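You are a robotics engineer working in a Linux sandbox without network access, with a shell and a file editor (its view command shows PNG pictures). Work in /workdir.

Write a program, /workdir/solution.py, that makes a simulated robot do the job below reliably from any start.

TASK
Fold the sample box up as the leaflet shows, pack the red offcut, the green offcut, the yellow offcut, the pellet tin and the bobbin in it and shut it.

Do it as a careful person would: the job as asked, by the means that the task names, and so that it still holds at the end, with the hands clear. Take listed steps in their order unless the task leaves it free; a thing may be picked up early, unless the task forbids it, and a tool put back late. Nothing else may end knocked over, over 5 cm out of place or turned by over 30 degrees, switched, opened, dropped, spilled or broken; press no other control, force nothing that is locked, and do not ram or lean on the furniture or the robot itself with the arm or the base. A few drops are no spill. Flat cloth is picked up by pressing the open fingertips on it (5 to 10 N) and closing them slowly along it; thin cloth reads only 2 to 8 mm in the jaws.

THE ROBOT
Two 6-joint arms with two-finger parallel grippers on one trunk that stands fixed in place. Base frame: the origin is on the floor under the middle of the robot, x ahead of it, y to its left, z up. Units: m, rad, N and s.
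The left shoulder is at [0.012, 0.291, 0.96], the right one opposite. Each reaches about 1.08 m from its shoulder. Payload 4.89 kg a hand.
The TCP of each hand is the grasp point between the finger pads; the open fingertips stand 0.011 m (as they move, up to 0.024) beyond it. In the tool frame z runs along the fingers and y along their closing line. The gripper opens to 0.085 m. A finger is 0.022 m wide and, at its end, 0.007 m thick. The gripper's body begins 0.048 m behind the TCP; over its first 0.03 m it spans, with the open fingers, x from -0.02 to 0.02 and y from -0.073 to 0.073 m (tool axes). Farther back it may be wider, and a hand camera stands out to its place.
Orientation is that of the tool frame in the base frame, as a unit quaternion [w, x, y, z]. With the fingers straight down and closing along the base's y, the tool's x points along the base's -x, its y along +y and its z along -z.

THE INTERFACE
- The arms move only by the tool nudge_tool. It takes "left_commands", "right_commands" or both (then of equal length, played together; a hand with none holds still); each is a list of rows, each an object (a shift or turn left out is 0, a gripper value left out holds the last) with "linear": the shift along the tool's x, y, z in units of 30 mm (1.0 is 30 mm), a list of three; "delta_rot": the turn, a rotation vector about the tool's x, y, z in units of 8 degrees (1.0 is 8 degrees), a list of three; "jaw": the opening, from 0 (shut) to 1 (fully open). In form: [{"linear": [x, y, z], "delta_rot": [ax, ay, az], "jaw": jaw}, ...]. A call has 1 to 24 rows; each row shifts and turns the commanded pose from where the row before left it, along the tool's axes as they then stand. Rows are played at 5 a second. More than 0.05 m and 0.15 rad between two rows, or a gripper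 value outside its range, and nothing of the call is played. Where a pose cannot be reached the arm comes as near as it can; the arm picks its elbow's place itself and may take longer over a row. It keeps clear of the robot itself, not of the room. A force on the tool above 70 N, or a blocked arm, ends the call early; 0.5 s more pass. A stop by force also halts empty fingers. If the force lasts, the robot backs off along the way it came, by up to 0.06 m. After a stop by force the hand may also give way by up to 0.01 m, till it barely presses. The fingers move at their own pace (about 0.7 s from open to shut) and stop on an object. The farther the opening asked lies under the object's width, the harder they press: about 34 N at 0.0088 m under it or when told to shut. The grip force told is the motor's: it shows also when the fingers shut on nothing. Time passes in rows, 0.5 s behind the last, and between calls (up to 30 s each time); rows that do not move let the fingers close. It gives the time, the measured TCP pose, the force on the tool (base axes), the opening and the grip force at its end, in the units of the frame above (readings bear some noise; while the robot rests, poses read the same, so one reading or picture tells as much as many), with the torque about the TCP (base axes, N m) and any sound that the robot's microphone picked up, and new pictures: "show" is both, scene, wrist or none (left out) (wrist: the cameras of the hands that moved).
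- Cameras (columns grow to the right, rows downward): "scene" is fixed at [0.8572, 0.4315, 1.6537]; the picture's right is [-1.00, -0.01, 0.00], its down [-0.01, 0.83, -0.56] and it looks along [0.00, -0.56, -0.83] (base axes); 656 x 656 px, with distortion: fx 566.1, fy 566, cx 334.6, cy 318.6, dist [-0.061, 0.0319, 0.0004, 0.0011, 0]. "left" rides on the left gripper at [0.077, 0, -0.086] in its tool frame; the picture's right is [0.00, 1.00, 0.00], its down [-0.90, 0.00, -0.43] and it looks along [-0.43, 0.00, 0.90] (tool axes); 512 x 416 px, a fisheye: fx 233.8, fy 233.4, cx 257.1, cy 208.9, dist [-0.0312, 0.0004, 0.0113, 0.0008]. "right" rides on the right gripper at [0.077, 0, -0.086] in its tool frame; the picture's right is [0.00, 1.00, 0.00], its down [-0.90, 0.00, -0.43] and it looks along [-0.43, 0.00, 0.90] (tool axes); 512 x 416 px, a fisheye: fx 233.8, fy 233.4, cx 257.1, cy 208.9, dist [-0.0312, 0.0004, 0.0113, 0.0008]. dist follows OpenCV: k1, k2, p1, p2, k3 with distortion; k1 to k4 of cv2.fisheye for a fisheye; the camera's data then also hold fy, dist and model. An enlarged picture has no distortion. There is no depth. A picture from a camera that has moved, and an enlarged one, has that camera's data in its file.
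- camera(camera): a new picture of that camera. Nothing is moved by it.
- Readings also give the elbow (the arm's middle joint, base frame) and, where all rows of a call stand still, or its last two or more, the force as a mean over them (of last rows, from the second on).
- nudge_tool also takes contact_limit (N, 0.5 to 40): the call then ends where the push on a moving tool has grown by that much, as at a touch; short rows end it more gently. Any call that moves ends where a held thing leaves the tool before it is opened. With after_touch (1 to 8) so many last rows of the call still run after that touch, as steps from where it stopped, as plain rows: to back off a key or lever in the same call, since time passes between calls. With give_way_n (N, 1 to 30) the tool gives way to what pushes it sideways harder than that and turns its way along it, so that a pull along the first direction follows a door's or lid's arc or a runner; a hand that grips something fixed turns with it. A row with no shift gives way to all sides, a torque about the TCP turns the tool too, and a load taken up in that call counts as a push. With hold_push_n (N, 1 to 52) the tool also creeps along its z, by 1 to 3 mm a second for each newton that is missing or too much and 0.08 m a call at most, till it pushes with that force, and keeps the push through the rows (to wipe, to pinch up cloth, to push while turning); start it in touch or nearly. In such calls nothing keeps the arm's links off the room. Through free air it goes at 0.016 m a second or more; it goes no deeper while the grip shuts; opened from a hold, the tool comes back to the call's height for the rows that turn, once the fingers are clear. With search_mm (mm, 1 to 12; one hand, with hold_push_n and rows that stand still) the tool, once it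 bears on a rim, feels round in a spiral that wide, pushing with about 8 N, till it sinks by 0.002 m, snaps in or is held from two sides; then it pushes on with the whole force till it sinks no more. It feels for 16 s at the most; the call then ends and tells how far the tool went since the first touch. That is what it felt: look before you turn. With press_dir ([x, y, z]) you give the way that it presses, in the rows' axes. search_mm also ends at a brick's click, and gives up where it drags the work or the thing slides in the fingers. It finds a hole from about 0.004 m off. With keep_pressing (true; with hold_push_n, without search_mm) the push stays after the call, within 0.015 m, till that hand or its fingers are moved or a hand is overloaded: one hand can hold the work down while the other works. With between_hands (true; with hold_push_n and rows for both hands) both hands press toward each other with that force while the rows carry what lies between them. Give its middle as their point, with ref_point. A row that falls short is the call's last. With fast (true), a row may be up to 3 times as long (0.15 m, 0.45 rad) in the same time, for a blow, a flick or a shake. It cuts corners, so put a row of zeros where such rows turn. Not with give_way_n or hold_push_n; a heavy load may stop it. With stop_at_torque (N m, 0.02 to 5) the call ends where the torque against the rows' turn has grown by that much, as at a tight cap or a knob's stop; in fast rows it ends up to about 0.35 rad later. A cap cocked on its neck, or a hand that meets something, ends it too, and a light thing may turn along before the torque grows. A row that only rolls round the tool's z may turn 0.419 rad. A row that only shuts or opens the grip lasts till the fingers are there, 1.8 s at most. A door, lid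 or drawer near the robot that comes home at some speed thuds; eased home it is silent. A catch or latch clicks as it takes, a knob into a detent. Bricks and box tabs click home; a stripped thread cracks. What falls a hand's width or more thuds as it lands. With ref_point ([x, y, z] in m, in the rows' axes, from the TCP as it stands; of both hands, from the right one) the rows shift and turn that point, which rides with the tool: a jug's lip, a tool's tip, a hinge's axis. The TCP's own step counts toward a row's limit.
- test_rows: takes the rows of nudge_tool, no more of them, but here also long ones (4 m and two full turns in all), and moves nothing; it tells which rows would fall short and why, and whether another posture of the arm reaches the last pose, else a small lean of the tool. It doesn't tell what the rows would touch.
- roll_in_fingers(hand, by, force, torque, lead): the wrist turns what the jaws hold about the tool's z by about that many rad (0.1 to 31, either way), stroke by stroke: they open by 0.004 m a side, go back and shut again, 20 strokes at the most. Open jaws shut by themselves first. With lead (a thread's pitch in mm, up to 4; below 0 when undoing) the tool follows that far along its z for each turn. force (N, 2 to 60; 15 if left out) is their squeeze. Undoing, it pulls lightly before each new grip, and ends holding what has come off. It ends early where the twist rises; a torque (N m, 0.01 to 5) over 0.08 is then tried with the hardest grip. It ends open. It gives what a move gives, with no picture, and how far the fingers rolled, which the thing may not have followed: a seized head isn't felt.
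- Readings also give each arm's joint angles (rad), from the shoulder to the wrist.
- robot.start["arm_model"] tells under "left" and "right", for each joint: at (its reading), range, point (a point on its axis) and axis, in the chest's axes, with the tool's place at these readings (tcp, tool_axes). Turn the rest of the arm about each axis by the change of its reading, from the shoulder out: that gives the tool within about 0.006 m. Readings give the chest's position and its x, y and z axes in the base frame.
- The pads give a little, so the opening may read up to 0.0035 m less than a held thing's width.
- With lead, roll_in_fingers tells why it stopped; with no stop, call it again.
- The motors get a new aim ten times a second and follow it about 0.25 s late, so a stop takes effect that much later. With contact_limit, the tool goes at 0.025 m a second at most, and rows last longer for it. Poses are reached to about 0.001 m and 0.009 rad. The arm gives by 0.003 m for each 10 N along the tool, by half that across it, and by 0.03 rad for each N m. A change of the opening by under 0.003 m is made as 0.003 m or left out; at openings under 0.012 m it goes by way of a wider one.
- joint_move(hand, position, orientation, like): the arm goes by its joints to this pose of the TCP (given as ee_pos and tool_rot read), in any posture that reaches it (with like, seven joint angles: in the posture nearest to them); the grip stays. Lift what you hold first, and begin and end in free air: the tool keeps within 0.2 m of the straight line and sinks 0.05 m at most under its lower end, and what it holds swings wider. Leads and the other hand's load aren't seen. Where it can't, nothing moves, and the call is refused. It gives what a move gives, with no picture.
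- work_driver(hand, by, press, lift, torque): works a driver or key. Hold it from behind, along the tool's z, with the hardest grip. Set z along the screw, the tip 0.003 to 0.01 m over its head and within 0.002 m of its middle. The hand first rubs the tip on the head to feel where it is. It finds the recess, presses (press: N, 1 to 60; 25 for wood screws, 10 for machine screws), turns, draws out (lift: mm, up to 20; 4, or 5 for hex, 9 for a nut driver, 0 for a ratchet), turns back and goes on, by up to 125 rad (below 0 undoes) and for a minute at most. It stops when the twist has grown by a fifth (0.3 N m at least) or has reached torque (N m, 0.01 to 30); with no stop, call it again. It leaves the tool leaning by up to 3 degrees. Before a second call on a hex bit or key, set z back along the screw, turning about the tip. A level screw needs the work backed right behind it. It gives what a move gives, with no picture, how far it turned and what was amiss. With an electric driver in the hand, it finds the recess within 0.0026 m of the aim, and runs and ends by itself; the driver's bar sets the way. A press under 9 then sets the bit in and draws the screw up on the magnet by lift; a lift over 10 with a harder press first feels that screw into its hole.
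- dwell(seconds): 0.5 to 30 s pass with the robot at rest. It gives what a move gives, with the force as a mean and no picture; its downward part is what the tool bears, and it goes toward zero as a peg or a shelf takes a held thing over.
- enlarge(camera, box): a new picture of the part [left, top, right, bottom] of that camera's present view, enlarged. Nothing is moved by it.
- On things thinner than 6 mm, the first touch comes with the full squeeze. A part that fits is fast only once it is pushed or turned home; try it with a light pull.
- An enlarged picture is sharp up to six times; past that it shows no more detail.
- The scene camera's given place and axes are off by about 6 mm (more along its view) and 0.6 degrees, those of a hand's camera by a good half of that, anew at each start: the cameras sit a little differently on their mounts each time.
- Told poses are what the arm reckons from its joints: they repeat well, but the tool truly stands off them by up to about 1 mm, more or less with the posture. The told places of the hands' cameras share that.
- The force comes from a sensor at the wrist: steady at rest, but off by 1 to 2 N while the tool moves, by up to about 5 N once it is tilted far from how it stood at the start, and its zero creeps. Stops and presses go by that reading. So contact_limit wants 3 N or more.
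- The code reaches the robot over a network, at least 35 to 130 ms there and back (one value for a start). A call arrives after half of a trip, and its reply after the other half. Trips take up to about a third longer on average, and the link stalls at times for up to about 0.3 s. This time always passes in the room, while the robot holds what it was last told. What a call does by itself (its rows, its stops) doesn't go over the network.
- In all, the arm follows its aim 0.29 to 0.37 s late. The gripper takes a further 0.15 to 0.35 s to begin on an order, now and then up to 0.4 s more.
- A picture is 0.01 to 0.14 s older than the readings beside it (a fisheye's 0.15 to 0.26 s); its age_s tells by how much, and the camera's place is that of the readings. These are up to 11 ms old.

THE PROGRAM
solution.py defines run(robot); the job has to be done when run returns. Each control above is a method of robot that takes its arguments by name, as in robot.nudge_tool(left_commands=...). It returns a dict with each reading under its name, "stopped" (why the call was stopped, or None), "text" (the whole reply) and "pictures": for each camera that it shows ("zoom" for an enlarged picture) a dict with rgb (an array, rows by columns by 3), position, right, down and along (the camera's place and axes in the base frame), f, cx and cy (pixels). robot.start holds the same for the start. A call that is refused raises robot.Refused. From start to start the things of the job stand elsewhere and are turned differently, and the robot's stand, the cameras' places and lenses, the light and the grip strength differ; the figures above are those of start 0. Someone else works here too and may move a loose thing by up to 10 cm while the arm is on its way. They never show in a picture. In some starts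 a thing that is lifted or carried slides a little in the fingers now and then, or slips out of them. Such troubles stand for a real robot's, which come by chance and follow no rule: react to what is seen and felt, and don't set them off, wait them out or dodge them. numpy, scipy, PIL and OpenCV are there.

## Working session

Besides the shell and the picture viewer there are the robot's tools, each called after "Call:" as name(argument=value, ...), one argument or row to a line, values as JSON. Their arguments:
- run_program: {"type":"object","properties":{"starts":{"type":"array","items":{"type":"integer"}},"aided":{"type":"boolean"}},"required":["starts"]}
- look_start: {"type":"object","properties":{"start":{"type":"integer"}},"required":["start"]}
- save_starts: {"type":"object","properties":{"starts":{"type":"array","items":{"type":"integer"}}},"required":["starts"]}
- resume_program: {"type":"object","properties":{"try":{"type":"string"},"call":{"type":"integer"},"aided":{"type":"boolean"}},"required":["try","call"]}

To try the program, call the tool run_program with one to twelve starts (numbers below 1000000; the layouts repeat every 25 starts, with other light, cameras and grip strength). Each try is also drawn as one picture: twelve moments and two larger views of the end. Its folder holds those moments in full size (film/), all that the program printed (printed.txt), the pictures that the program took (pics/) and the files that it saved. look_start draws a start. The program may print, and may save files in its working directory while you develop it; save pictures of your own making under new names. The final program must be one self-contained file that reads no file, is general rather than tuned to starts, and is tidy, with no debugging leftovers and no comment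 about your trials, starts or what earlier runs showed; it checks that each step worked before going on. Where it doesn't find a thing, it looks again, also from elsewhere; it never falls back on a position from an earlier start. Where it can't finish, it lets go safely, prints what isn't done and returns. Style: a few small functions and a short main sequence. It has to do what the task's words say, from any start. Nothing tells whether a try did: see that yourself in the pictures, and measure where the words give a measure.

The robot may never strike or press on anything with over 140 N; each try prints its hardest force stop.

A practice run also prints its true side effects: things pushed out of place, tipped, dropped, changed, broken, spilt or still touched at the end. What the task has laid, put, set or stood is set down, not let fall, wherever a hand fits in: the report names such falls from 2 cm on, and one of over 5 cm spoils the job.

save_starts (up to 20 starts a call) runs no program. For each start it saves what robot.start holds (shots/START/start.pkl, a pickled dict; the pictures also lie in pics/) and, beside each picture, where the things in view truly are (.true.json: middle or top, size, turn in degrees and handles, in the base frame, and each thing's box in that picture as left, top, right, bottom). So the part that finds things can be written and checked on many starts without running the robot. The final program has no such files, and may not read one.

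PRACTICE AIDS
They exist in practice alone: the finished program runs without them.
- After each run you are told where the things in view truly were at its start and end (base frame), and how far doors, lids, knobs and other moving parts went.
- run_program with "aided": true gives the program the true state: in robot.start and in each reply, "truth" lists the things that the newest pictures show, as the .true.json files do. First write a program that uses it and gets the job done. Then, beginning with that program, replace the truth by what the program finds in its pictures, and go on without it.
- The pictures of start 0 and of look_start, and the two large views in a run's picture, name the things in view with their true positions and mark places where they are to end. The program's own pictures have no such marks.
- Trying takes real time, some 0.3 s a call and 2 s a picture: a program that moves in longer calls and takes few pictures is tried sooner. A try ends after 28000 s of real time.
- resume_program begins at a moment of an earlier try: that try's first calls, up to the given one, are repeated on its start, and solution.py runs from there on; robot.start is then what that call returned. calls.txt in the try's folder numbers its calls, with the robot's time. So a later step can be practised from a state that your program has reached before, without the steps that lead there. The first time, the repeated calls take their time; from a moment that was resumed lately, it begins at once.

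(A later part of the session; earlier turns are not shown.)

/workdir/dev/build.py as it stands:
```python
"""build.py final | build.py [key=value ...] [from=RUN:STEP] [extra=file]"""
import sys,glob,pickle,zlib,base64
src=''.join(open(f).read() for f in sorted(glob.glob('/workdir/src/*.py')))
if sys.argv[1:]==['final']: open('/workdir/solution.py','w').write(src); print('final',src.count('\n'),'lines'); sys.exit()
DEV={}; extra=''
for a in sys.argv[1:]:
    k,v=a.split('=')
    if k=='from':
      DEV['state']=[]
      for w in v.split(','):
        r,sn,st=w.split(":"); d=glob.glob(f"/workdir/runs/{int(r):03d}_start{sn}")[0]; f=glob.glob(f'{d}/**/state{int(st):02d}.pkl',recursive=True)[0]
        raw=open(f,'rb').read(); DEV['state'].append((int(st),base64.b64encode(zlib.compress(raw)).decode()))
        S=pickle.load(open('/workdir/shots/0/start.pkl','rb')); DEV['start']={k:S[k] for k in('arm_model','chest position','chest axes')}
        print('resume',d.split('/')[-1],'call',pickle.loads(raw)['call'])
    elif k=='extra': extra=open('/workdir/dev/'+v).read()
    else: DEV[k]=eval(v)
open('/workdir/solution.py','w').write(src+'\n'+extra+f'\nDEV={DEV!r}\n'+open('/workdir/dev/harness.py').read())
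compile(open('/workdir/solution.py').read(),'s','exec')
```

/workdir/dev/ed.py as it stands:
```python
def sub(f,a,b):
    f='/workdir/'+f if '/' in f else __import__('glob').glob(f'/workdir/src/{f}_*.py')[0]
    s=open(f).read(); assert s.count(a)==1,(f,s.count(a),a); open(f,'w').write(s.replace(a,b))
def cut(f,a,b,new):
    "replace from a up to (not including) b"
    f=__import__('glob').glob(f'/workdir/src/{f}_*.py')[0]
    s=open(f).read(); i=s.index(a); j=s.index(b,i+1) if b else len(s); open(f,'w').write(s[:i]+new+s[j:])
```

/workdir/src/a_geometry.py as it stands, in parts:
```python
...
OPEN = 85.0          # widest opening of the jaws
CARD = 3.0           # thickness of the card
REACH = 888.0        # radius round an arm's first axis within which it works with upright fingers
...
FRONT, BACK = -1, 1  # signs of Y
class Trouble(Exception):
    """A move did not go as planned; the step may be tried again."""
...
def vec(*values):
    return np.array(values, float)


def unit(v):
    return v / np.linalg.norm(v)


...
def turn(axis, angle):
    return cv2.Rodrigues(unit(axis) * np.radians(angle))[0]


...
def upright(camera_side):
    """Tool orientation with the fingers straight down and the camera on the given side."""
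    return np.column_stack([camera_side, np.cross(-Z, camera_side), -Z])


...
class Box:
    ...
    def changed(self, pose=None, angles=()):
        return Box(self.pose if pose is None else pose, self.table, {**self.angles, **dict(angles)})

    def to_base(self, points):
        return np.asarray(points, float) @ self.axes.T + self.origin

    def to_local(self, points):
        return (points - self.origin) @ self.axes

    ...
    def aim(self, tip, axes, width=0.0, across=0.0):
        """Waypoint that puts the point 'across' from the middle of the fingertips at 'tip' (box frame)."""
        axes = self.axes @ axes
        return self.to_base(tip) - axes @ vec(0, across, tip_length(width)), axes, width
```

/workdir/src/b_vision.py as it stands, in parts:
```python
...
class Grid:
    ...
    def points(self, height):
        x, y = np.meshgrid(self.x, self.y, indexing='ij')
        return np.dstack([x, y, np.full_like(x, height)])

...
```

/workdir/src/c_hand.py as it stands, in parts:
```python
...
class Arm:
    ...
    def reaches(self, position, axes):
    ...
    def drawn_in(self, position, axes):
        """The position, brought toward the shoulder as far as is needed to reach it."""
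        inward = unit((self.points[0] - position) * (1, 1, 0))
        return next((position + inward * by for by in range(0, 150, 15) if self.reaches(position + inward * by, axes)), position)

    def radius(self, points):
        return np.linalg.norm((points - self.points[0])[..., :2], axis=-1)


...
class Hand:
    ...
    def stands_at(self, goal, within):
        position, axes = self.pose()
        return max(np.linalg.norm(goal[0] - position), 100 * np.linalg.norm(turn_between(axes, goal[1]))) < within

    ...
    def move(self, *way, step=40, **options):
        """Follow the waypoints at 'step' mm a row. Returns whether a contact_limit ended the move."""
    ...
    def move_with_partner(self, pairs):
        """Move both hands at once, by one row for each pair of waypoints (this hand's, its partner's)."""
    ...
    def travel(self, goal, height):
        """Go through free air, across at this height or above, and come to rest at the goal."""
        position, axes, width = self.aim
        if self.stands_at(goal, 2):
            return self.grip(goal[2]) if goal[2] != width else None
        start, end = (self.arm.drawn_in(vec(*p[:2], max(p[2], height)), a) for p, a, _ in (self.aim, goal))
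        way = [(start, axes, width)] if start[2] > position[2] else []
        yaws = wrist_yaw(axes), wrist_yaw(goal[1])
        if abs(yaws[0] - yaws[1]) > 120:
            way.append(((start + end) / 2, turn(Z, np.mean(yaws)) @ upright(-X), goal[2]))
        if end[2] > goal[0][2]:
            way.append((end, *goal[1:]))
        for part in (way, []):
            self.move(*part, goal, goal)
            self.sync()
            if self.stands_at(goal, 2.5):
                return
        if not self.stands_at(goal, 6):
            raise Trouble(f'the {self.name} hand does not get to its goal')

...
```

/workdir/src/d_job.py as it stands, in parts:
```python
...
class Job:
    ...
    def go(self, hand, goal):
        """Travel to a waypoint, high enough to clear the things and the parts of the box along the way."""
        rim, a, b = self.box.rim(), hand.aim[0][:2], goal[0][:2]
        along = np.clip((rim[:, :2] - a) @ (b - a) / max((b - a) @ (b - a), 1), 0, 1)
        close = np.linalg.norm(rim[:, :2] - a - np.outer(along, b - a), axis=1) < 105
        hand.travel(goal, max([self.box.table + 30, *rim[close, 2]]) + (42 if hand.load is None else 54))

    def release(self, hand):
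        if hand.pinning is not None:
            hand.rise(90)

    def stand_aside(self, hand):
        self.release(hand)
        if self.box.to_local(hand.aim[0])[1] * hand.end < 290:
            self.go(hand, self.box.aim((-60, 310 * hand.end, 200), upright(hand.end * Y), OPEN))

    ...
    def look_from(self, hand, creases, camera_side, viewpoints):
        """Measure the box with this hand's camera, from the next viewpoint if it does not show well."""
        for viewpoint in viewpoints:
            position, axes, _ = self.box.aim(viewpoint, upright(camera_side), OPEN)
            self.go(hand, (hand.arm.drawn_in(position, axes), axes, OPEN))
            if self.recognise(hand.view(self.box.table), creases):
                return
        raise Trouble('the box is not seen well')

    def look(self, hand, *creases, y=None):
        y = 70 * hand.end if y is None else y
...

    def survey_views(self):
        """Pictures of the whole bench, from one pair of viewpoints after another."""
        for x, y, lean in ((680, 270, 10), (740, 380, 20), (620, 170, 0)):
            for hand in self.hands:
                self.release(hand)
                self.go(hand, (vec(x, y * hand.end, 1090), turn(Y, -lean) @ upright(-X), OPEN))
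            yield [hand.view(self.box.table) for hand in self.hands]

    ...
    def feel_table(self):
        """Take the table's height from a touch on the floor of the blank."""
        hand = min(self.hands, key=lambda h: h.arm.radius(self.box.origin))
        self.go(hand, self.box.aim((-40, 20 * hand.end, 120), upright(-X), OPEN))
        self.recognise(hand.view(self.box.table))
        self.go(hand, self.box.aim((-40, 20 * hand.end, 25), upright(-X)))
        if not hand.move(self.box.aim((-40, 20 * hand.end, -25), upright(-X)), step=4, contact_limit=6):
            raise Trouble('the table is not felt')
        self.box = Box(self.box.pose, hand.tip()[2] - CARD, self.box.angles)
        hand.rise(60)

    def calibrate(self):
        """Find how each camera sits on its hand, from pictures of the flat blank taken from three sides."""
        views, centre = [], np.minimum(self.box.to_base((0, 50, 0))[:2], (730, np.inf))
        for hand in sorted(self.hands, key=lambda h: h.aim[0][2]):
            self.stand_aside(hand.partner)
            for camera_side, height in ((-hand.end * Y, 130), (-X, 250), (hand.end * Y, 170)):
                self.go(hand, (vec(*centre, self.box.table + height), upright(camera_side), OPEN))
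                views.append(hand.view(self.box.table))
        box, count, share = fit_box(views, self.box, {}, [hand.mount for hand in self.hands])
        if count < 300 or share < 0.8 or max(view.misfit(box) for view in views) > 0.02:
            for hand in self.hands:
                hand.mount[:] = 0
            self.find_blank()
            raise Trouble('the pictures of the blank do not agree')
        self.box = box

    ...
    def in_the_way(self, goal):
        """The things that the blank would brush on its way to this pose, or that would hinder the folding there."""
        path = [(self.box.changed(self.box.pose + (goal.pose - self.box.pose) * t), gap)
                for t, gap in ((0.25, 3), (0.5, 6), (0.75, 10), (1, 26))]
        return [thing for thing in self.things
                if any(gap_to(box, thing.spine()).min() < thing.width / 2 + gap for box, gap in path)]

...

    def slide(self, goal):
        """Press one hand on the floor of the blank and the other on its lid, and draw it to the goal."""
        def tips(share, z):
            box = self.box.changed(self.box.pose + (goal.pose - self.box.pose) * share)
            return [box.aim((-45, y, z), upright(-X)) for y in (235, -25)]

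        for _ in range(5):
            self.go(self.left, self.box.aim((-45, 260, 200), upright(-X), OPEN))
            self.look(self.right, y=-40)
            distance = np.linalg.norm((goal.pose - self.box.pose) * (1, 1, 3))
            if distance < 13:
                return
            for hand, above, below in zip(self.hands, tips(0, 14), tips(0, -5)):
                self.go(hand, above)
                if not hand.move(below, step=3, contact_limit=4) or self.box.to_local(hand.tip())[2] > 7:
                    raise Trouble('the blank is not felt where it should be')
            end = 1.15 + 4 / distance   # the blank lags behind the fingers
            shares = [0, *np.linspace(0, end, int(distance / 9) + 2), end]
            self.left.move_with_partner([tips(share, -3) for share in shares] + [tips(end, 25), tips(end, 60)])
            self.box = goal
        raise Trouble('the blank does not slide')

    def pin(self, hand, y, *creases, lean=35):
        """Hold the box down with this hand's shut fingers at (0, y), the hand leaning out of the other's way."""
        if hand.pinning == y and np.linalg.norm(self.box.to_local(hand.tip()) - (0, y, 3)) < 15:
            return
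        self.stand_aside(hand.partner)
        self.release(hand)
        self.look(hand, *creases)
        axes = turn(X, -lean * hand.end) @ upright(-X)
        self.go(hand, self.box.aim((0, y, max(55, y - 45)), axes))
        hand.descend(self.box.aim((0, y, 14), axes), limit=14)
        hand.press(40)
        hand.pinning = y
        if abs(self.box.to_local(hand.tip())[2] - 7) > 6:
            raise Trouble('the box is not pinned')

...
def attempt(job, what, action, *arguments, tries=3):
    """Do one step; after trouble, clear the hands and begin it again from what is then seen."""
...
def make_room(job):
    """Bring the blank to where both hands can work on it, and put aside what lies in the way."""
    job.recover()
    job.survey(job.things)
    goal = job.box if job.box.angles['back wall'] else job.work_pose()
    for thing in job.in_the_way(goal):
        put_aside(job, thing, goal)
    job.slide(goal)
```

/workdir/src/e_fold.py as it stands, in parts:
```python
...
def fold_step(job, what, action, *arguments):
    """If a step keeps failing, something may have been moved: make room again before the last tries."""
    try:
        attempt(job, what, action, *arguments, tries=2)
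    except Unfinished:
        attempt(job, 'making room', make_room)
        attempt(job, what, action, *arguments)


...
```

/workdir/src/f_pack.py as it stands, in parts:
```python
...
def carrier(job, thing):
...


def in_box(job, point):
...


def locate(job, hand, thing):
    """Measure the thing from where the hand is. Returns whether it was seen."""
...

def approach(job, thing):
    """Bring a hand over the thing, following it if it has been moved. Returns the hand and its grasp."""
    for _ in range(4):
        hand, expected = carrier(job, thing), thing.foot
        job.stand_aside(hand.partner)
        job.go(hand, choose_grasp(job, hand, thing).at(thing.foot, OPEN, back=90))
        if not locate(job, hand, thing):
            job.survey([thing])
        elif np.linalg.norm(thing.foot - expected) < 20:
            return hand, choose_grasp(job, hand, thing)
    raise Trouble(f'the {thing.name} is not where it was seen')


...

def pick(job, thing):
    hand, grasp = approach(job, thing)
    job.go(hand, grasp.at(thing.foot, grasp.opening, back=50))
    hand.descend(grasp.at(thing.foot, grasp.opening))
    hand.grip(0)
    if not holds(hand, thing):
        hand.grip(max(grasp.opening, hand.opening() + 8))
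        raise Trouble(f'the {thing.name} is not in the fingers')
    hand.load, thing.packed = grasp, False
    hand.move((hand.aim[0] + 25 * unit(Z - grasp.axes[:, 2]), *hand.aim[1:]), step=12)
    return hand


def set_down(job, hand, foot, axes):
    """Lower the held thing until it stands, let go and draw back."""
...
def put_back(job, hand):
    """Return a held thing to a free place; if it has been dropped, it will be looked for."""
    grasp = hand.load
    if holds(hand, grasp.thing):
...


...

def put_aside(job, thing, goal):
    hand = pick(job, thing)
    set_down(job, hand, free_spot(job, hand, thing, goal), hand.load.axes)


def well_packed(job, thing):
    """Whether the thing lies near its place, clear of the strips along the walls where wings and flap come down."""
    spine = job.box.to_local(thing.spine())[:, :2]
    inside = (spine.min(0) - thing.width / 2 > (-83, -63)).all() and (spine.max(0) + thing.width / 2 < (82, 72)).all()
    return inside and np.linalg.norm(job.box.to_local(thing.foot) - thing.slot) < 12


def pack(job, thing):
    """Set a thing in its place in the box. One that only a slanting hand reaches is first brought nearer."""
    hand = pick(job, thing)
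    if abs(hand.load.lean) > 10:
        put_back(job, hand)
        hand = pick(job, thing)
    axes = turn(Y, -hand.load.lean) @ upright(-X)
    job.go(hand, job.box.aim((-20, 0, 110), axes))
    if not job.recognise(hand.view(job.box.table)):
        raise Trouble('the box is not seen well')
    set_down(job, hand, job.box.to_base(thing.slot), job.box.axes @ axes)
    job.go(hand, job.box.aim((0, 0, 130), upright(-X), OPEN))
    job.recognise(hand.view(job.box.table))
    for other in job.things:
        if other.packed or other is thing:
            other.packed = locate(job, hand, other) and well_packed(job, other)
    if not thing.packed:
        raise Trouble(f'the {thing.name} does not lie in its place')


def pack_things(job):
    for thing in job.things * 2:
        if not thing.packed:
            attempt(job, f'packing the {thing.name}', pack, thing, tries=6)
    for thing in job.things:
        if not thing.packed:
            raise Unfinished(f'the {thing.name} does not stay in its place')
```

Call:
run_program(
  starts=[12,13,14,15,16,17],
)

```text
start 12: the program ran to its end; ended at 100 s after 58 calls; force stops 0; side effects: none; picture: runs/082_start12/film.png
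truly, at the start (base frame, m): sample box middle [0.747, -0.209, 0.741], turned -23.0 degrees; red offcut middle [0.653, -0.49, 0.752], turned -80.0 degrees; sample box inside top [0.748, -0.207, 0.743], turned -23.0 degrees; green offcut middle [0.934, -0.315, 0.752], turned 66.0 degrees; yellow offcut middle [0.796, -0.511, 0.752], turned 157.0 degrees; pellet tin middle [0.904, -0.478, 0.755], turned 21.0 degrees; bobbin middle [0.751, 0.311, 0.755], turned -46.0 degrees; sample box inner wall middle [0.685, -0.358, 0.741], turned to 0.0 degrees (shut 90.0, open 0.0); sample box left back ear middle [0.681, -0.067, 0.741], turned to 0.0 degrees (shut 90.0, open 0.0); sample box wall top middle [0.695, -0.333, 0.741], turned to -0.0 degrees (shut 90.0, open 0.0); sample box left lid wing middle [0.731, 0.026, 0.741], turned to 0.0 degrees (shut 90.0, open 0.0); sample box front wall middle [0.706, -0.307, 0.741], turned to -0.0 degrees (shut 90.0, open 0.0); sample box left side middle [0.64, -0.164, 0.741], turned to 0.0 degrees (shut 90.0, open 0.0); sample box left front ear middle [0.599, -0.263, 0.741], turned to -0.0 degrees (shut 90.0, open 0.0); sample box right front ear middle [0.813, -0.353, 0.741], turned to -0.0 degrees (shut 90.0, open 0.0); sample box back wall middle [0.788, -0.111, 0.741], turned to -0.0 degrees (shut 90.0, open 0.0)
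truly, at the end (base frame, m): sample box middle [0.747, -0.209, 0.741], turned -23.0 degrees; red offcut middle [0.653, -0.49, 0.752], turned -80.0 degrees; sample box inside top [0.748, -0.207, 0.743], turned -23.0 degrees; green offcut middle [0.934, -0.315, 0.752], turned 66.0 degrees; yellow offcut middle [0.796, -0.511, 0.752], turned 157.0 degrees; pellet tin middle [0.904, -0.478, 0.755], turned 21.0 degrees; bobbin middle [0.751, 0.311, 0.755], turned -46.0 degrees; sample box back wall middle [0.788, -0.111, 0.742], turned to 0.0 degrees (shut 90.0, open 0.0); sample box left side middle [0.64, -0.164, 0.742], turned to 0.0 degrees (shut 90.0, open 0.0); sample box left back ear middle [0.681, -0.067, 0.742], turned to 0.0 degrees (shut 90.0, open 0.0); sample box inner wall middle [0.685, -0.358, 0.742], turned to -0.0 degrees (shut 90.0, open 0.0); sample box wall top middle [0.695, -0.333, 0.742], turned to -0.0 degrees (shut 90.0, open 0.0); sample box front wall middle [0.706, -0.307, 0.742], turned to 0.0 degrees (shut 90.0, open 0.0); sample box right side middle [0.854, -0.254, 0.742], turned to 0.0 degrees (shut 90.0, open 0.0); sample box left front ear middle [0.599, -0.263, 0.742], turned to 0.0 degrees (shut 90.0, open 0.0); sample box right back ear middle [0.895, -0.156, 0.742], turned to 0.0 degrees (shut 90.0, open 0.0)
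truly, parts that move: sample box inner wall turns from 90 (shut) to 0 (open) degrees: 0 at the start, 0 to 0 on the way, -0 at the end; sample box left back ear turns from 90 (shut) to 0 (open) degrees: 0 at the start, 0 to 0 on the way, 0 at the end; sample box wall top turns from 90 (shut) to 0 (open) degrees: -0 at the start, -0 to -0 on the way, -0 at the end; sample box left lid wing turns from 90 (shut) to 0 (open) degrees: 0 at the start, 0 to 0 on the way, 0 at the end; sample box front wall turns from 90 (shut) to 0 (open) degrees: -0 at the start, -0 to -0 on the way, 0 at the end; sample box left side turns from 90 (shut) to 0 (open) degrees: 0 at the start, 0 to 0 on the way, 0 at the end; sample box left front ear turns from 90 (shut) to 0 (open) degrees: -0 at the start, -0 to -0 on the way, 0 at the end; sample box right front ear turns from 90 (shut) to 0 (open) degrees: -0 at the start, -0 to -0 on the way, -0 at the end
finding the box: the left hand cannot reach its goal
finding the box: the left hand cannot reach its goal
finding the box: the left hand cannot reach its goal
Stopped, as finding the box did not succeed. Not done: folding the box, packing the things, shutting the box.

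start 13: the program ran to its end; ended at 748 s after 358 calls; force stops 0; side effects: none; picture: runs/082_start13/film.png
truly, at the start (base frame, m): sample box middle [0.825, 0.104, 0.741], turned -15.0 degrees; red offcut middle [0.694, -0.306, 0.752], turned 81.0 degrees; sample box inside top [0.826, 0.105, 0.743], turned -15.0 degrees; green offcut middle [0.808, -0.414, 0.752], turned -102.0 degrees; yellow offcut middle [0.756, -0.18, 0.752], turned 19.0 degrees; pellet tin middle [0.643, -0.139, 0.755], turned -68.0 degrees; bobbin middle [0.677, 0.395, 0.755], turned 34.0 degrees; sample box left side middle [0.713, 0.134, 0.741], turned to 0.0 degrees (shut 90.0, open 0.0); sample box left back ear middle [0.741, 0.236, 0.741], turned to 0.0 degrees (shut 90.0, open 0.0); sample box left front ear middle [0.686, 0.03, 0.741], turned to -0.0 degrees (shut 90.0, open 0.0); sample box left lid wing middle [0.777, 0.334, 0.741], turned to 0.0 degrees (shut 90.0, open 0.0); sample box back wall middle [0.853, 0.206, 0.741], turned to -0.0 degrees (shut 90.0, open 0.0); sample box front wall middle [0.798, 0.001, 0.741], turned to -0.0 degrees (shut 90.0, open 0.0)
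truly, at the end (base frame, m): sample box middle [0.718, 0.084, 0.741], turned -11.0 degrees; sample box inside top [0.718, 0.086, 0.743], turned -11.0 degrees; sample box lid middle [0.719, 0.091, 0.787], turned to 94.1 degrees (shut 90.0, open 0.0); sample box wall top middle [0.703, 0.007, 0.79], turned to 93.8 degrees (shut 90.0, open 0.0); sample box right side middle [0.808, 0.067, 0.766], turned to 89.7 degrees (shut 90.0, open 0.0); sample box back wall middle [0.733, 0.165, 0.766], turned to 88.3 degrees (shut 90.0, open 0.0); sample box inner wall middle [0.704, 0.011, 0.766], turned to 85.3 degrees (shut 90.0, open 0.0); sample box lid flap middle [0.705, 0.015, 0.764], turned to 85.7 degrees (shut 90.0, open 0.0); sample box front wall middle [0.703, 0.004, 0.766], turned to 89.4 degrees (shut 90.0, open 0.0); sample box left lid wing middle [0.636, 0.104, 0.769], turned to 98.9 degrees (shut 90.0, open 0.0); sample box left side middle [0.628, 0.101, 0.766], turned to 89.7 degrees (shut 90.0, open 0.0); leaflet middle [1.116, -0.023, 0.873], turned -99.0 degrees
truly, parts that move: sample box left side turns from 90 (shut) to 0 (open) degrees: 0 at the start, 0 to 137.1 on the way, 89.7 at the end; sample box left back ear turns from 90 (shut) to 0 (open) degrees: 0 at the start, -5.4 to 172.1 on the way, 93 at the end; sample box left front ear turns from 90 (shut) to 0 (open) degrees: -0 at the start, -5.4 to 156.1 on the way, 89.6 at the end; sample box left lid wing turns from 90 (shut) to 0 (open) degrees: 0 at the start, 0 to 172 on the way, 98.9 at the end; sample box back wall turns from 90 (shut) to 0 (open) degrees: -0 at the start, -0 to 90.7 on the way, 88.3 at the end; sample box front wall turns from 90 (shut) to 0 (open) degrees: -0 at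 the start, -0.1 to 90.6 on the way, 89.4 at the end; sample box lid turns from 90 (shut) to 0 (open) degrees: 0 at the start, -0.6 to 94.1 on the way, 94.1 at the end; sample box lid flap turns from 90 (shut) to 0 (open) degrees: 0 at the start, 0 to 107.4 on the way, 85.7 at the end
packing the pellet tin: right hand stopped in row 6 (right hand): the held thing left the tool; the commanded pose is now the measured one
packing the bobbin: the bobbin is not in the fingers
The box is folded, packed and shut.

start 14: the program ran to its end; ended at 733 s after 348 calls; force stops 0; side effects: none; picture: runs/082_start14/film.png
truly, at the start (base frame, m): sample box middle [0.831, -0.134, 0.741], turned 18.0 degrees; red offcut middle [0.722, -0.454, 0.752], turned -104.0 degrees; sample box inside top [0.83, -0.133, 0.743], turned 18.0 degrees; green offcut middle [0.649, -0.271, 0.752], turned 113.0 degrees; yellow offcut middle [0.862, -0.412, 0.752], turned 121.0 degrees; pellet tin middle [1.034, -0.345, 0.755], turned 68.0 degrees; bobbin middle [0.659, 0.426, 0.755], turned -122.0 degrees; sample box left lid wing middle [0.664, 0.032, 0.741], turned to 0.0 degrees (shut 90.0, open 0.0); sample box lid flap middle [0.735, 0.154, 0.741], turned to 0.0 degrees (shut 90.0, open 0.0); sample box lid middle [0.765, 0.062, 0.741], turned to 0.0 degrees (shut 90.0, open 0.0); sample box left front ear middle [0.755, -0.273, 0.741], turned to -0.0 degrees (shut 90.0, open 0.0); sample box left back ear middle [0.687, -0.071, 0.741], turned to 0.0 degrees (shut 90.0, open 0.0); sample box left side middle [0.721, -0.171, 0.741], turned to 0.0 degrees (shut 90.0, open 0.0); sample box back wall middle [0.797, -0.034, 0.741], turned to -0.0 degrees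 (shut 90.0, open 0.0); sample box right lid wing middle [0.865, 0.099, 0.741], turned to 0.0 degrees (shut 90.0, open 0.0)
truly, at the end (base frame, m): sample box middle [0.735, -0.017, 0.741], turned -8.0 degrees; sample box inside top [0.735, -0.015, 0.743], turned -8.0 degrees; sample box lid middle [0.736, -0.011, 0.788], turned to 93.6 degrees (shut 90.0, open 0.0); sample box wall top middle [0.724, -0.095, 0.79], turned to 94.2 degrees (shut 90.0, open 0.0); sample box right side middle [0.826, -0.03, 0.766], turned to 89.7 degrees (shut 90.0, open 0.0); sample box back wall middle [0.746, 0.065, 0.766], turned to 88.5 degrees (shut 90.0, open 0.0); sample box lid flap middle [0.725, -0.087, 0.765], turned to 86.3 degrees (shut 90.0, open 0.0); sample box inner wall middle [0.725, -0.091, 0.766], turned to 84.9 degrees (shut 90.0, open 0.0); sample box front wall middle [0.724, -0.098, 0.766], turned to 89.4 degrees (shut 90.0, open 0.0); sample box left lid wing middle [0.652, -0.001, 0.769], turned to 98.0 degrees (shut 90.0, open 0.0); sample box left side middle [0.644, -0.004, 0.766], turned to 89.7 degrees (shut 90.0, open 0.0); leaflet middle [1.105, -0.07, 0.873], turned -87.0 degrees
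truly, parts that move: sample box left lid wing turns from 90 (shut) to 0 (open) degrees: 0 at the start, 0 to 172 on the way, 98 at the end; sample box lid flap turns from 90 (shut) to 0 (open) degrees: 0 at the start, 0 to 106.3 on the way, 86.3 at the end; sample box lid turns from 90 (shut) to 0 (open) degrees: 0 at the start, -0.6 to 93.6 on the way, 93.6 at the end; sample box left front ear turns from 90 (shut) to 0 (open) degrees: -0 at the start, -4.5 to 158.9 on the way, 89.6 at the end; sample box left back ear turns from 90 (shut) to 0 (open) degrees: 0 at the start, -4.5 to 172 on the way, 95.2 at the end; sample box left side turns from 90 (shut) to 0 (open) degrees: 0 at the start, 0 to 136.7 on the way, 89.7 at the end; sample box back wall turns from 90 (shut) to 0 (open) degrees: -0 at the start, -0 to 90.7 on the way, 88.5 at the end; sample box right lid wing turns from 90 (shut) to 0 (open) degrees: 0 at the start, 0 to 172 on the way, 98.4 at the end
The box is folded, packed and shut.

start 15: the program ran to its end; ended at 709 s after 324 calls; force stops 0; side effects: none; picture: runs/082_start15/film.png
truly, at the start (base frame, m): sample box middle [0.745, -0.04, 0.741], turned -22.0 degrees; red offcut middle [0.678, -0.35, 0.752], turned 165.0 degrees; sample box inside top [0.745, -0.039, 0.743], turned -22.0 degrees; green offcut middle [0.683, -0.274, 0.752], turned 179.0 degrees; yellow offcut middle [0.948, -0.365, 0.752], turned 163.0 degrees; pellet tin middle [0.928, -0.264, 0.755], turned 25.0 degrees; bobbin middle [0.862, 0.367, 0.755], turned -18.0 degrees; sample box left lid wing middle [0.726, 0.194, 0.741], turned to 0.0 degrees (shut 90.0, open 0.0); sample box left back ear middle [0.677, 0.101, 0.741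], turned to 0.0 degrees (shut 90.0, open 0.0); sample box left side middle [0.637, 0.003, 0.741], turned to 0.0 degrees (shut 90.0, open 0.0); sample box inner wall middle [0.684, -0.19, 0.741], turned to 0.0 degrees (shut 90.0, open 0.0); sample box lid middle [0.823, 0.152, 0.741], turned to 0.0 degrees (shut 90.0, open 0.0); sample box back wall middle [0.785, 0.058, 0.741], turned to -0.0 degrees (shut 90.0, open 0.0); sample box wall top middle [0.694, -0.165, 0.741], turned to -0.0 degrees (shut 90.0, open 0.0); sample box lid flap middle [0.859, 0.241, 0.741], turned to 0.0 degrees (shut 90.0, open 0.0); sample box front wall middle [0.705, -0.139, 0.741], turned to -0.0 degrees (shut 90.0, open 0.0)
truly, at the end (base frame, m): sample box middle [0.699, -0.05, 0.741], turned -2.0 degrees; sample box inside top [0.699, -0.049, 0.743], turned -2.0 degrees; sample box lid middle [0.7, -0.044, 0.787], turned to 94.0 degrees (shut 90.0, open 0.0); sample box wall top middle [0.697, -0.129, 0.79], turned to 92.9 degrees (shut 90.0, open 0.0); sample box right side middle [0.791, -0.053, 0.766], turned to 89.7 degrees (shut 90.0, open 0.0); sample box back wall middle [0.702, 0.032, 0.766], turned to 88.3 degrees (shut 90.0, open 0.0); sample box inner wall middle [0.697, -0.125, 0.766], turned to 86.3 degrees (shut 90.0, open 0.0); sample box lid flap middle [0.697, -0.121, 0.764], turned to 85.8 degrees (shut 90.0, open 0.0); sample box front wall middle [0.697, -0.132, 0.766], turned to 89.4 degrees (shut 90.0, open 0.0); sample box left lid wing middle [0.615, -0.044, 0.769], turned to 99.0 degrees (shut 90.0, open 0.0); sample box left side middle [0.608, -0.047, 0.766], turned to 89.7 degrees (shut 90.0, open 0.0)
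truly, parts that move: sample box left lid wing turns from 90 (shut) to 0 (open) degrees: 0 at the start, 0 to 172 on the way, 99 at the end; sample box left back ear turns from 90 (shut) to 0 (open) degrees: 0 at the start, -6 to 172 on the way, 93.6 at the end; sample box left side turns from 90 (shut) to 0 (open) degrees: 0 at the start, 0 to 137.4 on the way, 89.7 at the end; sample box inner wall turns from 90 (shut) to 0 (open) degrees: 0 at the start, 0 to 109.2 on the way, 86.3 at the end; sample box lid turns from 90 (shut) to 0 (open) degrees: 0 at the start, -0.6 to 94 on the way, 94 at the end; sample box back wall turns from 90 (shut) to 0 (open) degrees: -0 at the start, -0 to 90.7 on the way, 88.3 at the end; sample box wall top turns from 90 (shut) to 0 (open) degrees: -0 at the start, -0 to 96.9 on the way, 92.9 at the end; sample box lid flap turns from 90 (shut) to 0 (open) degrees: 0 at the start, 0 to 104.5 on the way, 85.8 at the end
The box is folded, packed and shut.

start 16: the program ran to its end; ended at 696 s after 326 calls; force stops 0; side effects: none; picture: runs/082_start16/film.png
truly, at the start (base frame, m): sample box middle [0.709, -0.141, 0.741], turned -6.0 degrees; red offcut middle [0.837, -0.331, 0.752], turned 8.0 degrees; sample box inside top [0.709, -0.14, 0.743], turned -6.0 degrees; green offcut middle [0.727, -0.418, 0.752], turned 85.0 degrees; yellow offcut middle [1.048, -0.189, 0.752], turned 84.0 degrees; pellet tin middle [0.946, -0.252, 0.755], turned -2.0 degrees; bobbin middle [0.693, 0.316, 0.755], turned 144.0 degrees; sample box left lid wing middle [0.624, 0.078, 0.741], turned to 0.0 degrees (shut 90.0, open 0.0); sample box lid flap middle [0.738, 0.161, 0.741], turned to 0.0 degrees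 (shut 90.0, open 0.0); sample box inner wall middle [0.694, -0.302, 0.741], turned to 0.0 degrees (shut 90.0, open 0.0); sample box lid middle [0.729, 0.065, 0.741], turned to 0.0 degrees (shut 90.0, open 0.0); sample box wall top middle [0.696, -0.275, 0.741], turned to -0.0 degrees (shut 90.0, open 0.0); sample box front wall middle [0.699, -0.247, 0.741], turned to -0.0 degrees (shut 90.0, open 0.0); sample box left front ear middle [0.583, -0.237, 0.741], turned to -0.0 degrees (shut 90.0, open 0.0); sample box left back ear middle [0.604, -0.025, 0.741], turned to 0.0 degrees (shut 90.0, open 0.0); sample box back wall middle [0.719, -0.036, 0.741], turned to -0.0 degrees (shut 90.0, open 0.0)
truly, at the end (base frame, m): sample box middle [0.727, -0.105, 0.741], turned 4.0 degrees; red offcut middle [0.701, -0.063, 0.755], turned 5.0 degrees; sample box inside top [0.727, -0.103, 0.743], turned 4.0 degrees; green offcut middle [0.702, -0.099, 0.755], turned 6.0 degrees; yellow offcut middle [0.707, -0.143, 0.755], turned 4.0 degrees; pellet tin middle [0.783, -0.134, 0.758], turned -1.0 degrees; bobbin middle [0.651, 0.07, 0.755], turned 90.0 degrees; sample box lid flap middle [0.711, 0.14, 0.877], turned to 59.9 degrees (shut 90.0, open 0.0); sample box left lid wing middle [0.632, 0.066, 0.83], turned to 99.0 degrees (shut 90.0, open 0.0); sample box lid middle [0.715, 0.079, 0.813], turned to -0.4 degrees (shut 90.0, open 0.0); sample box wall top middle [0.733, -0.183, 0.79], turned to 93.2 degrees (shut 90.0, open 0.0); sample box right lid wing middle [0.8, 0.077, 0.83], turned to 98.9 degrees (shut 90.0, open 0.0); sample box left side middle [0.636, -0.111, 0.766], turned to 89.6 degrees (shut 90.0, open 0.0); sample box inner wall middle [0.732, -0.18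, 0.766], turned to 85.9 degrees (shut 90.0, open 0.0); sample box front wall middle [0.733, -0.187, 0.766], turned to 89.4 degrees (shut 90.0, open 0.0); sample box left back ear middle [0.658, -0.034, 0.766], turned to 96.4 degrees (shut 90.0, open 0.0)
truly, parts that move: sample box left lid wing turns from 90 (shut) to 0 (open) degrees: 0 at the start, 0 to 172 on the way, 99 at the end; sample box lid flap turns from 90 (shut) to 0 (open) degrees: 0 at the start, 0 to 107.5 on the way, 59.9 at the end; sample box inner wall turns from 90 (shut) to 0 (open) degrees: 0 at the start, 0 to 109.3 on the way, 85.9 at the end; sample box lid turns from 90 (shut) to 0 (open) degrees: 0 at the start, -0.6 to 0.2 on the way, -0.4 at the end; sample box wall top turns from 90 (shut) to 0 (open) degrees: -0 at the start, -0 to 97.5 on the way, 93.2 at the end; sample box front wall turns from 90 (shut) to 0 (open) degrees: -0 at the start, -0.1 to 90.5 on the way, 89.4 at the end; sample box left front ear turns from 90 (shut) to 0 (open) degrees: -0 at the start, -6.4 to 158.7 on the way, 89.6 at the end; sample box left back ear turns from 90 (shut) to 0 (open) degrees: 0 at the start, -6.4 to 172.1 on the way, 96.4 at the end
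packing the bobbin: left hand stopped in row 5 (left hand): the held thing left the tool; the commanded pose is now the measured one
packing the bobbin: left hand stopped in row 9 (left hand): the held thing left the tool; the commanded pose is now the measured one
Stopped, as the bobbin is not found. Not done: packing the things, shutting the box.

start 17: the program ran to its end; ended at 32 s after 19 calls; force stops 0; side effects: none; picture: runs/082_start17/film.png
truly, at the start (base frame, m): sample box middle [0.762, 0.223, 0.741], turned 33.0 degrees; red offcut middle [0.944, -0.149, 0.752], turned -35.0 degrees; sample box inside top [0.761, 0.224, 0.743], turned 33.0 degrees; green offcut middle [0.697, -0.012, 0.752], turned -47.0 degrees; yellow offcut middle [0.916, -0.028, 0.752], turned -12.0 degrees; pellet tin middle [0.818, -0.034, 0.755], turned 91.0 degrees; bobbin middle [0.848, 0.663, 0.755], turned -40.0 degrees; sample box lid middle [0.649, 0.397, 0.741], turned to -0.0 degrees (shut 90.0, open 0.0); sample box right lid wing middle [0.736, 0.457, 0.741], turned to 0.0 degrees (shut 90.0, open 0.0); sample box back wall middle [0.704, 0.312, 0.741], turned to -0.0 degrees (shut 90.0, open 0.0); sample box lid flap middle [0.597, 0.477, 0.741], turned to 0.0 degrees (shut 90.0, open 0.0); sample box right back ear middle [0.802, 0.375, 0.741], turned to 0.0 degrees (shut 90.0, open 0.0); sample box left lid wing middle [0.559, 0.342, 0.741], turned to 0.0 degrees (shut 90.0, open 0.0); sample box left back ear middle [0.607, 0.248, 0.741], turned to 0.0 degrees (shut 90.0, open 0.0); sample box right side middle [0.859, 0.286, 0.741], turned to 0.0 degrees (shut 90.0, open 0.0); sample box left side middle [0.665, 0.159, 0.741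], turned to 0.0 degrees (shut 90.0, open 0.0)
truly, at the end (base frame, m): sample box middle [0.762, 0.223, 0.741], turned 33.0 degrees; red offcut middle [0.944, -0.149, 0.752], turned -35.0 degrees; sample box inside top [0.761, 0.224, 0.743], turned 33.0 degrees; green offcut middle [0.697, -0.012, 0.752], turned -47.0 degrees; yellow offcut middle [0.916, -0.028, 0.752], turned -12.0 degrees; pellet tin middle [0.818, -0.034, 0.755], turned 91.0 degrees; bobbin middle [0.848, 0.663, 0.755], turned -40.0 degrees; sample box left side middle [0.665, 0.159, 0.742], turned to 0.0 degrees (shut 90.0, open 0.0); sample box back wall middle [0.704, 0.312, 0.742], turned to 0.0 degrees (shut 90.0, open 0.0); sample box front wall middle [0.82, 0.134, 0.741], turned to -0.0 degrees (shut 90.0, open 0.0); sample box left back ear middle [0.607, 0.248, 0.742], turned to 0.0 degrees (shut 90.0, open 0.0); sample box left front ear middle [0.723, 0.069, 0.742], turned to -0.0 degrees (shut 90.0, open 0.0); sample box wall top middle [0.835, 0.11, 0.741], turned to -0.0 degrees (shut 90.0, open 0.0); sample box right side middle [0.859, 0.286, 0.742], turned to 0.0 degrees (shut 90.0, open 0.0); sample box inner wall middle [0.85, 0.087, 0.741], turned to -0.0 degrees (shut 90.0, open 0.0); sample box right back ear middle [0.802, 0.375, 0.742], turned to 0.0 degrees (shut 90.0, open 0.0)
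truly, parts that move: sample box lid turns from 90 (shut) to 0 (open) degrees: -0 at the start, -0 to -0 on the way, -0 at the end; sample box right lid wing turns from 90 (shut) to 0 (open) degrees: 0 at the start, 0 to 0 on the way, -0 at the end; sample box back wall turns from 90 (shut) to 0 (open) degrees: -0 at the start, -0 to -0 on the way, 0 at the end; sample box lid flap turns from 90 (shut) to 0 (open) degrees: 0 at the start, 0 to 0 on the way, 0 at the end; sample box right back ear turns from 90 (shut) to 0 (open) degrees: 0 at the start, 0 to 0 on the way, 0 at the end; sample box left lid wing turns from 90 (shut) to 0 (open) degrees: 0 at the start, 0 to 0 on the way, 0 at the end; sample box left back ear turns from 90 (shut) to 0 (open) degrees: 0 at the start, 0 to 0 on the way, 0 at the end; sample box right side turns from 90 (shut) to 0 (open) degrees: 0 at the start, 0 to 0 on the way, 0 at the end
finding the box: the right hand cannot reach its goal
finding the box: the left hand cannot reach its goal
finding the box: the left hand cannot reach its goal
Stopped, as finding the box did not succeed. Not done: folding the box, packing the things, shutting the box.
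```

```bash
cd /workdir; python3 - <<'E'
exec(open('/workdir/dev/ed.py').read())
# --- reach
sub('c',"""        inward = unit((self.points[0] - position) * (1, 1, 0))
        return next((position + inward * by for by in range(0, 150, 15) if self.reaches(position + inward * by, axes)), position)
""","""        nearer = position + np.outer(range(0, 300, 15), self.inward(position))
        return next((point for point in nearer if self.reaches(point, axes)), position)

    def inward(self, point):
        return unit((self.points[0] - point) * (1, 1, 0))
""")
sub('c',"""            self.move(*part, goal, goal)
""","""            self.move(*part, goal, goal, step=40 if self.load is None else 25)
""")
sub('d',"""    def release(self, hand):""","""    def hover(self, hand, point, camera_side):
        \"\"\"Bring the open hand to a point in the air (box frame), or as near to it as the arm gets.\"\"\"
        position, axes, _ = self.box.aim(point, upright(camera_side), OPEN)
        self.go(hand, (hand.arm.drawn_in(position, axes), axes, OPEN))

    def release(self, hand):""")
sub('d',"self.go(hand, self.box.aim((-60, 310 * hand.end, 200), upright(hand.end * Y), OPEN))","self.hover(hand, (-60, 310 * hand.end, 200), hand.end * Y)")
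sub('d',"""            position, axes, _ = self.box.aim(viewpoint, upright(camera_side), OPEN)
            self.go(hand, (hand.arm.drawn_in(position, axes), axes, OPEN))
            if self.rec""","""            self.hover(hand, viewpoint, camera_side)
            if self.rec""")
sub('d',"""            for hand in self.hands:
                self.release(hand)
""","""            for hand in sorted(self.hands, key=lambda h: h.aim[0][1] * h.end):
                self.release(hand)
""")
sub('d',"self.go(hand, self.box.aim((-40, 20 * hand.end, 120), upright(-X), OPEN))","self.hover(hand, (-40, 20 * hand.end, 120), -X)")
sub('d',"""        views, centre = [], np.minimum(self.box.to_base((0, 50, 0))[:2], (730, np.inf))
""","""        views = []
""")
sub('d',"self.go(hand, (vec(*centre, self.box.table + height), upright(camera_side), OPEN))","self.hover(hand, (-30, 50, height), camera_side)")
sub('d',"((-hand.end * Y, 130), (-X, 250), (hand.end * Y, 170))","((-hand.end * Y, 120), (-X, 240), (hand.end * Y, 160))")
sub('d',"""                for t, gap in ((0.25, 3), (0.5, 6), (0.75, 10), (1, 26))]""","""                for t, gap in zip(np.linspace(0.125, 1, 8), (2, 3, 5, 6, 8, 10, 14, 26))]""")
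cut('d',"    def slide(self, goal):","    def pin(self",'''    def on_blank(self, hand, goal, share, z):
        """Fingertips over this hand's end of the blank, a share of the way to the goal; far out, the hand leans back."""
        y, ends = 235 if hand.end == BACK else -25, (self.box, goal)
        x = np.clip(self.edge + 25 - min(box.to_base(y * Y)[0] for box in ends), -45, 60)
        slope = np.clip((max(hand.arm.radius(box.to_base((x, y, 0))) for box in ends) - REACH) / 230, 0, 0.5)
        box = self.box.changed(self.box.pose + (goal.pose - self.box.pose) * share)
        lean = turn(np.cross(Z, hand.arm.inward(self.box.to_base((x, y, 0))) @ self.box.axes), np.degrees(slope))
        return box.aim((x, y, z + 12 * slope), lean @ upright(-X))

    def slide(self, goal):
        """Press one hand on the floor of the blank and the other on its lid, and draw it to the goal."""
        for _ in range(5):
            self.hover(self.left, (-45, 260, 200), -X)
            self.look(self.right, y=-40)
            distance = np.linalg.norm((goal.pose - self.box.pose) * (1, 1, 3))
            if distance < 13:
                return
            for hand in self.hands:
                self.go(hand, self.on_blank(hand, goal, 0, 14))
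                if not hand.move(self.on_blank(hand, goal, 0, -5), step=3, contact_limit=4) or not hand.stands_at(
                        self.on_blank(hand, goal, 0, 2), 6):
                    raise Trouble('the blank is not felt where it should be')
            end = 1.15 + 4 / distance   # the blank lags behind the fingers
            way = [(share, -3) for share in (0, *np.linspace(0, end, int(distance / 9) + 2), end)] + [(end, 25), (end, 60)]
            self.left.move_with_partner([[self.on_blank(hand, goal, *p) for hand in self.hands] for p in way])
            self.box = goal
        raise Trouble('the blank does not slide')

''')
sub('d',"""    job.slide(goal)
""","""    job.slide(goal)
    for thing in job.things:
        if job.box.to_local(thing.foot)[1] > 60:
            pass_to_front(job, thing)
""")
sub('e',"    attempt(job, 'making room', make_room)\n    first","    attempt(job, 'making room', make_room, tries=7)\n    first")
# --- packing
sub('f',"""def well_packed(job, thing):""",'''def pass_to_front(job, thing):
    """Hand a thing on by way of the floor of the blank, so that later it need not be carried over the raised lid."""
    hand = pick(job, thing)
    set_down(job, hand, job.box.to_base((-30, -50, CARD)), hand.load.axes)
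    put_aside(job, thing, job.box, job.right)


def well_packed(job, thing):''')
sub('f',"""def approach(job, thing):""","""def approach(job, thing, wanted):""")
sub('f',"hand, expected = carrier(job, thing), thing.foot","hand, expected = wanted or carrier(job, thing), thing.foot")
sub('f',"""def pick(job, thing):
    hand, grasp = approach(job, thing)""","""def pick(job, thing, hand=None):
    hand, grasp = approach(job, thing, hand)""")
sub('f',"""def put_aside(job, thing, goal):
    hand = pick(job, thing)""","""def put_aside(job, thing, goal, hand=None):
    hand = pick(job, thing, hand)""")
cut('f',"def pack(job, thing):","def pack_things(job):",'''def inspect(job, newest):
    """Measure the box from above, and see which things lie in their places."""
    job.stand_aside(job.left)
    job.look_from(job.right, (), -X, [(0, 0, 130), (-30, -30, 200), (-100, -30, 300)])
    for thing in job.things:
        if (thing.packed or thing is newest) and in_box(job, thing.foot):
            thing.packed = locate(job, job.right, thing) and well_packed(job, thing)


def pack(job, thing):
    """Set a thing in its place in the box. One that only a slanting hand reaches is first brought nearer."""
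    inspect(job, None)
    hand = pick(job, thing)
    if abs(hand.load.lean) > 10:
        put_back(job, hand)
        hand = pick(job, thing)
    set_down(job, hand, job.box.to_base(thing.slot), job.box.axes @ turn(Y, -hand.load.lean) @ upright(-X))
    inspect(job, thing)
    if not thing.packed:
        raise Trouble(f'the {thing.name} does not lie in its place')


''')
E
grep -n "def travel" -A22 src/c_hand.py | grep -n step; python3 dev/build.py last=3
```

```text
14:162-            self.move(*part, goal, goal, step=40 if self.load is None else 25)
```

```bash
cd /workdir && ls && wc -l src/*.py solution.py && ls runs 2>/dev/null | tail -5; ls -d */ 
```

```text
dev
pics
runs
shots
solution.py
src
start0
   169 src/a_geometry.py
   268 src/b_vision.py
   174 src/c_hand.py
   258 src/d_job.py
   273 src/e_fold.py
   179 src/f_pack.py
    68 src/g_shut.py
    15 src/h_main.py
  1522 solution.py
  2926 total
082_start13
082_start14
082_start15
082_start16
082_start17
dev/
pics/
runs/
shots/
src/
start0/
```

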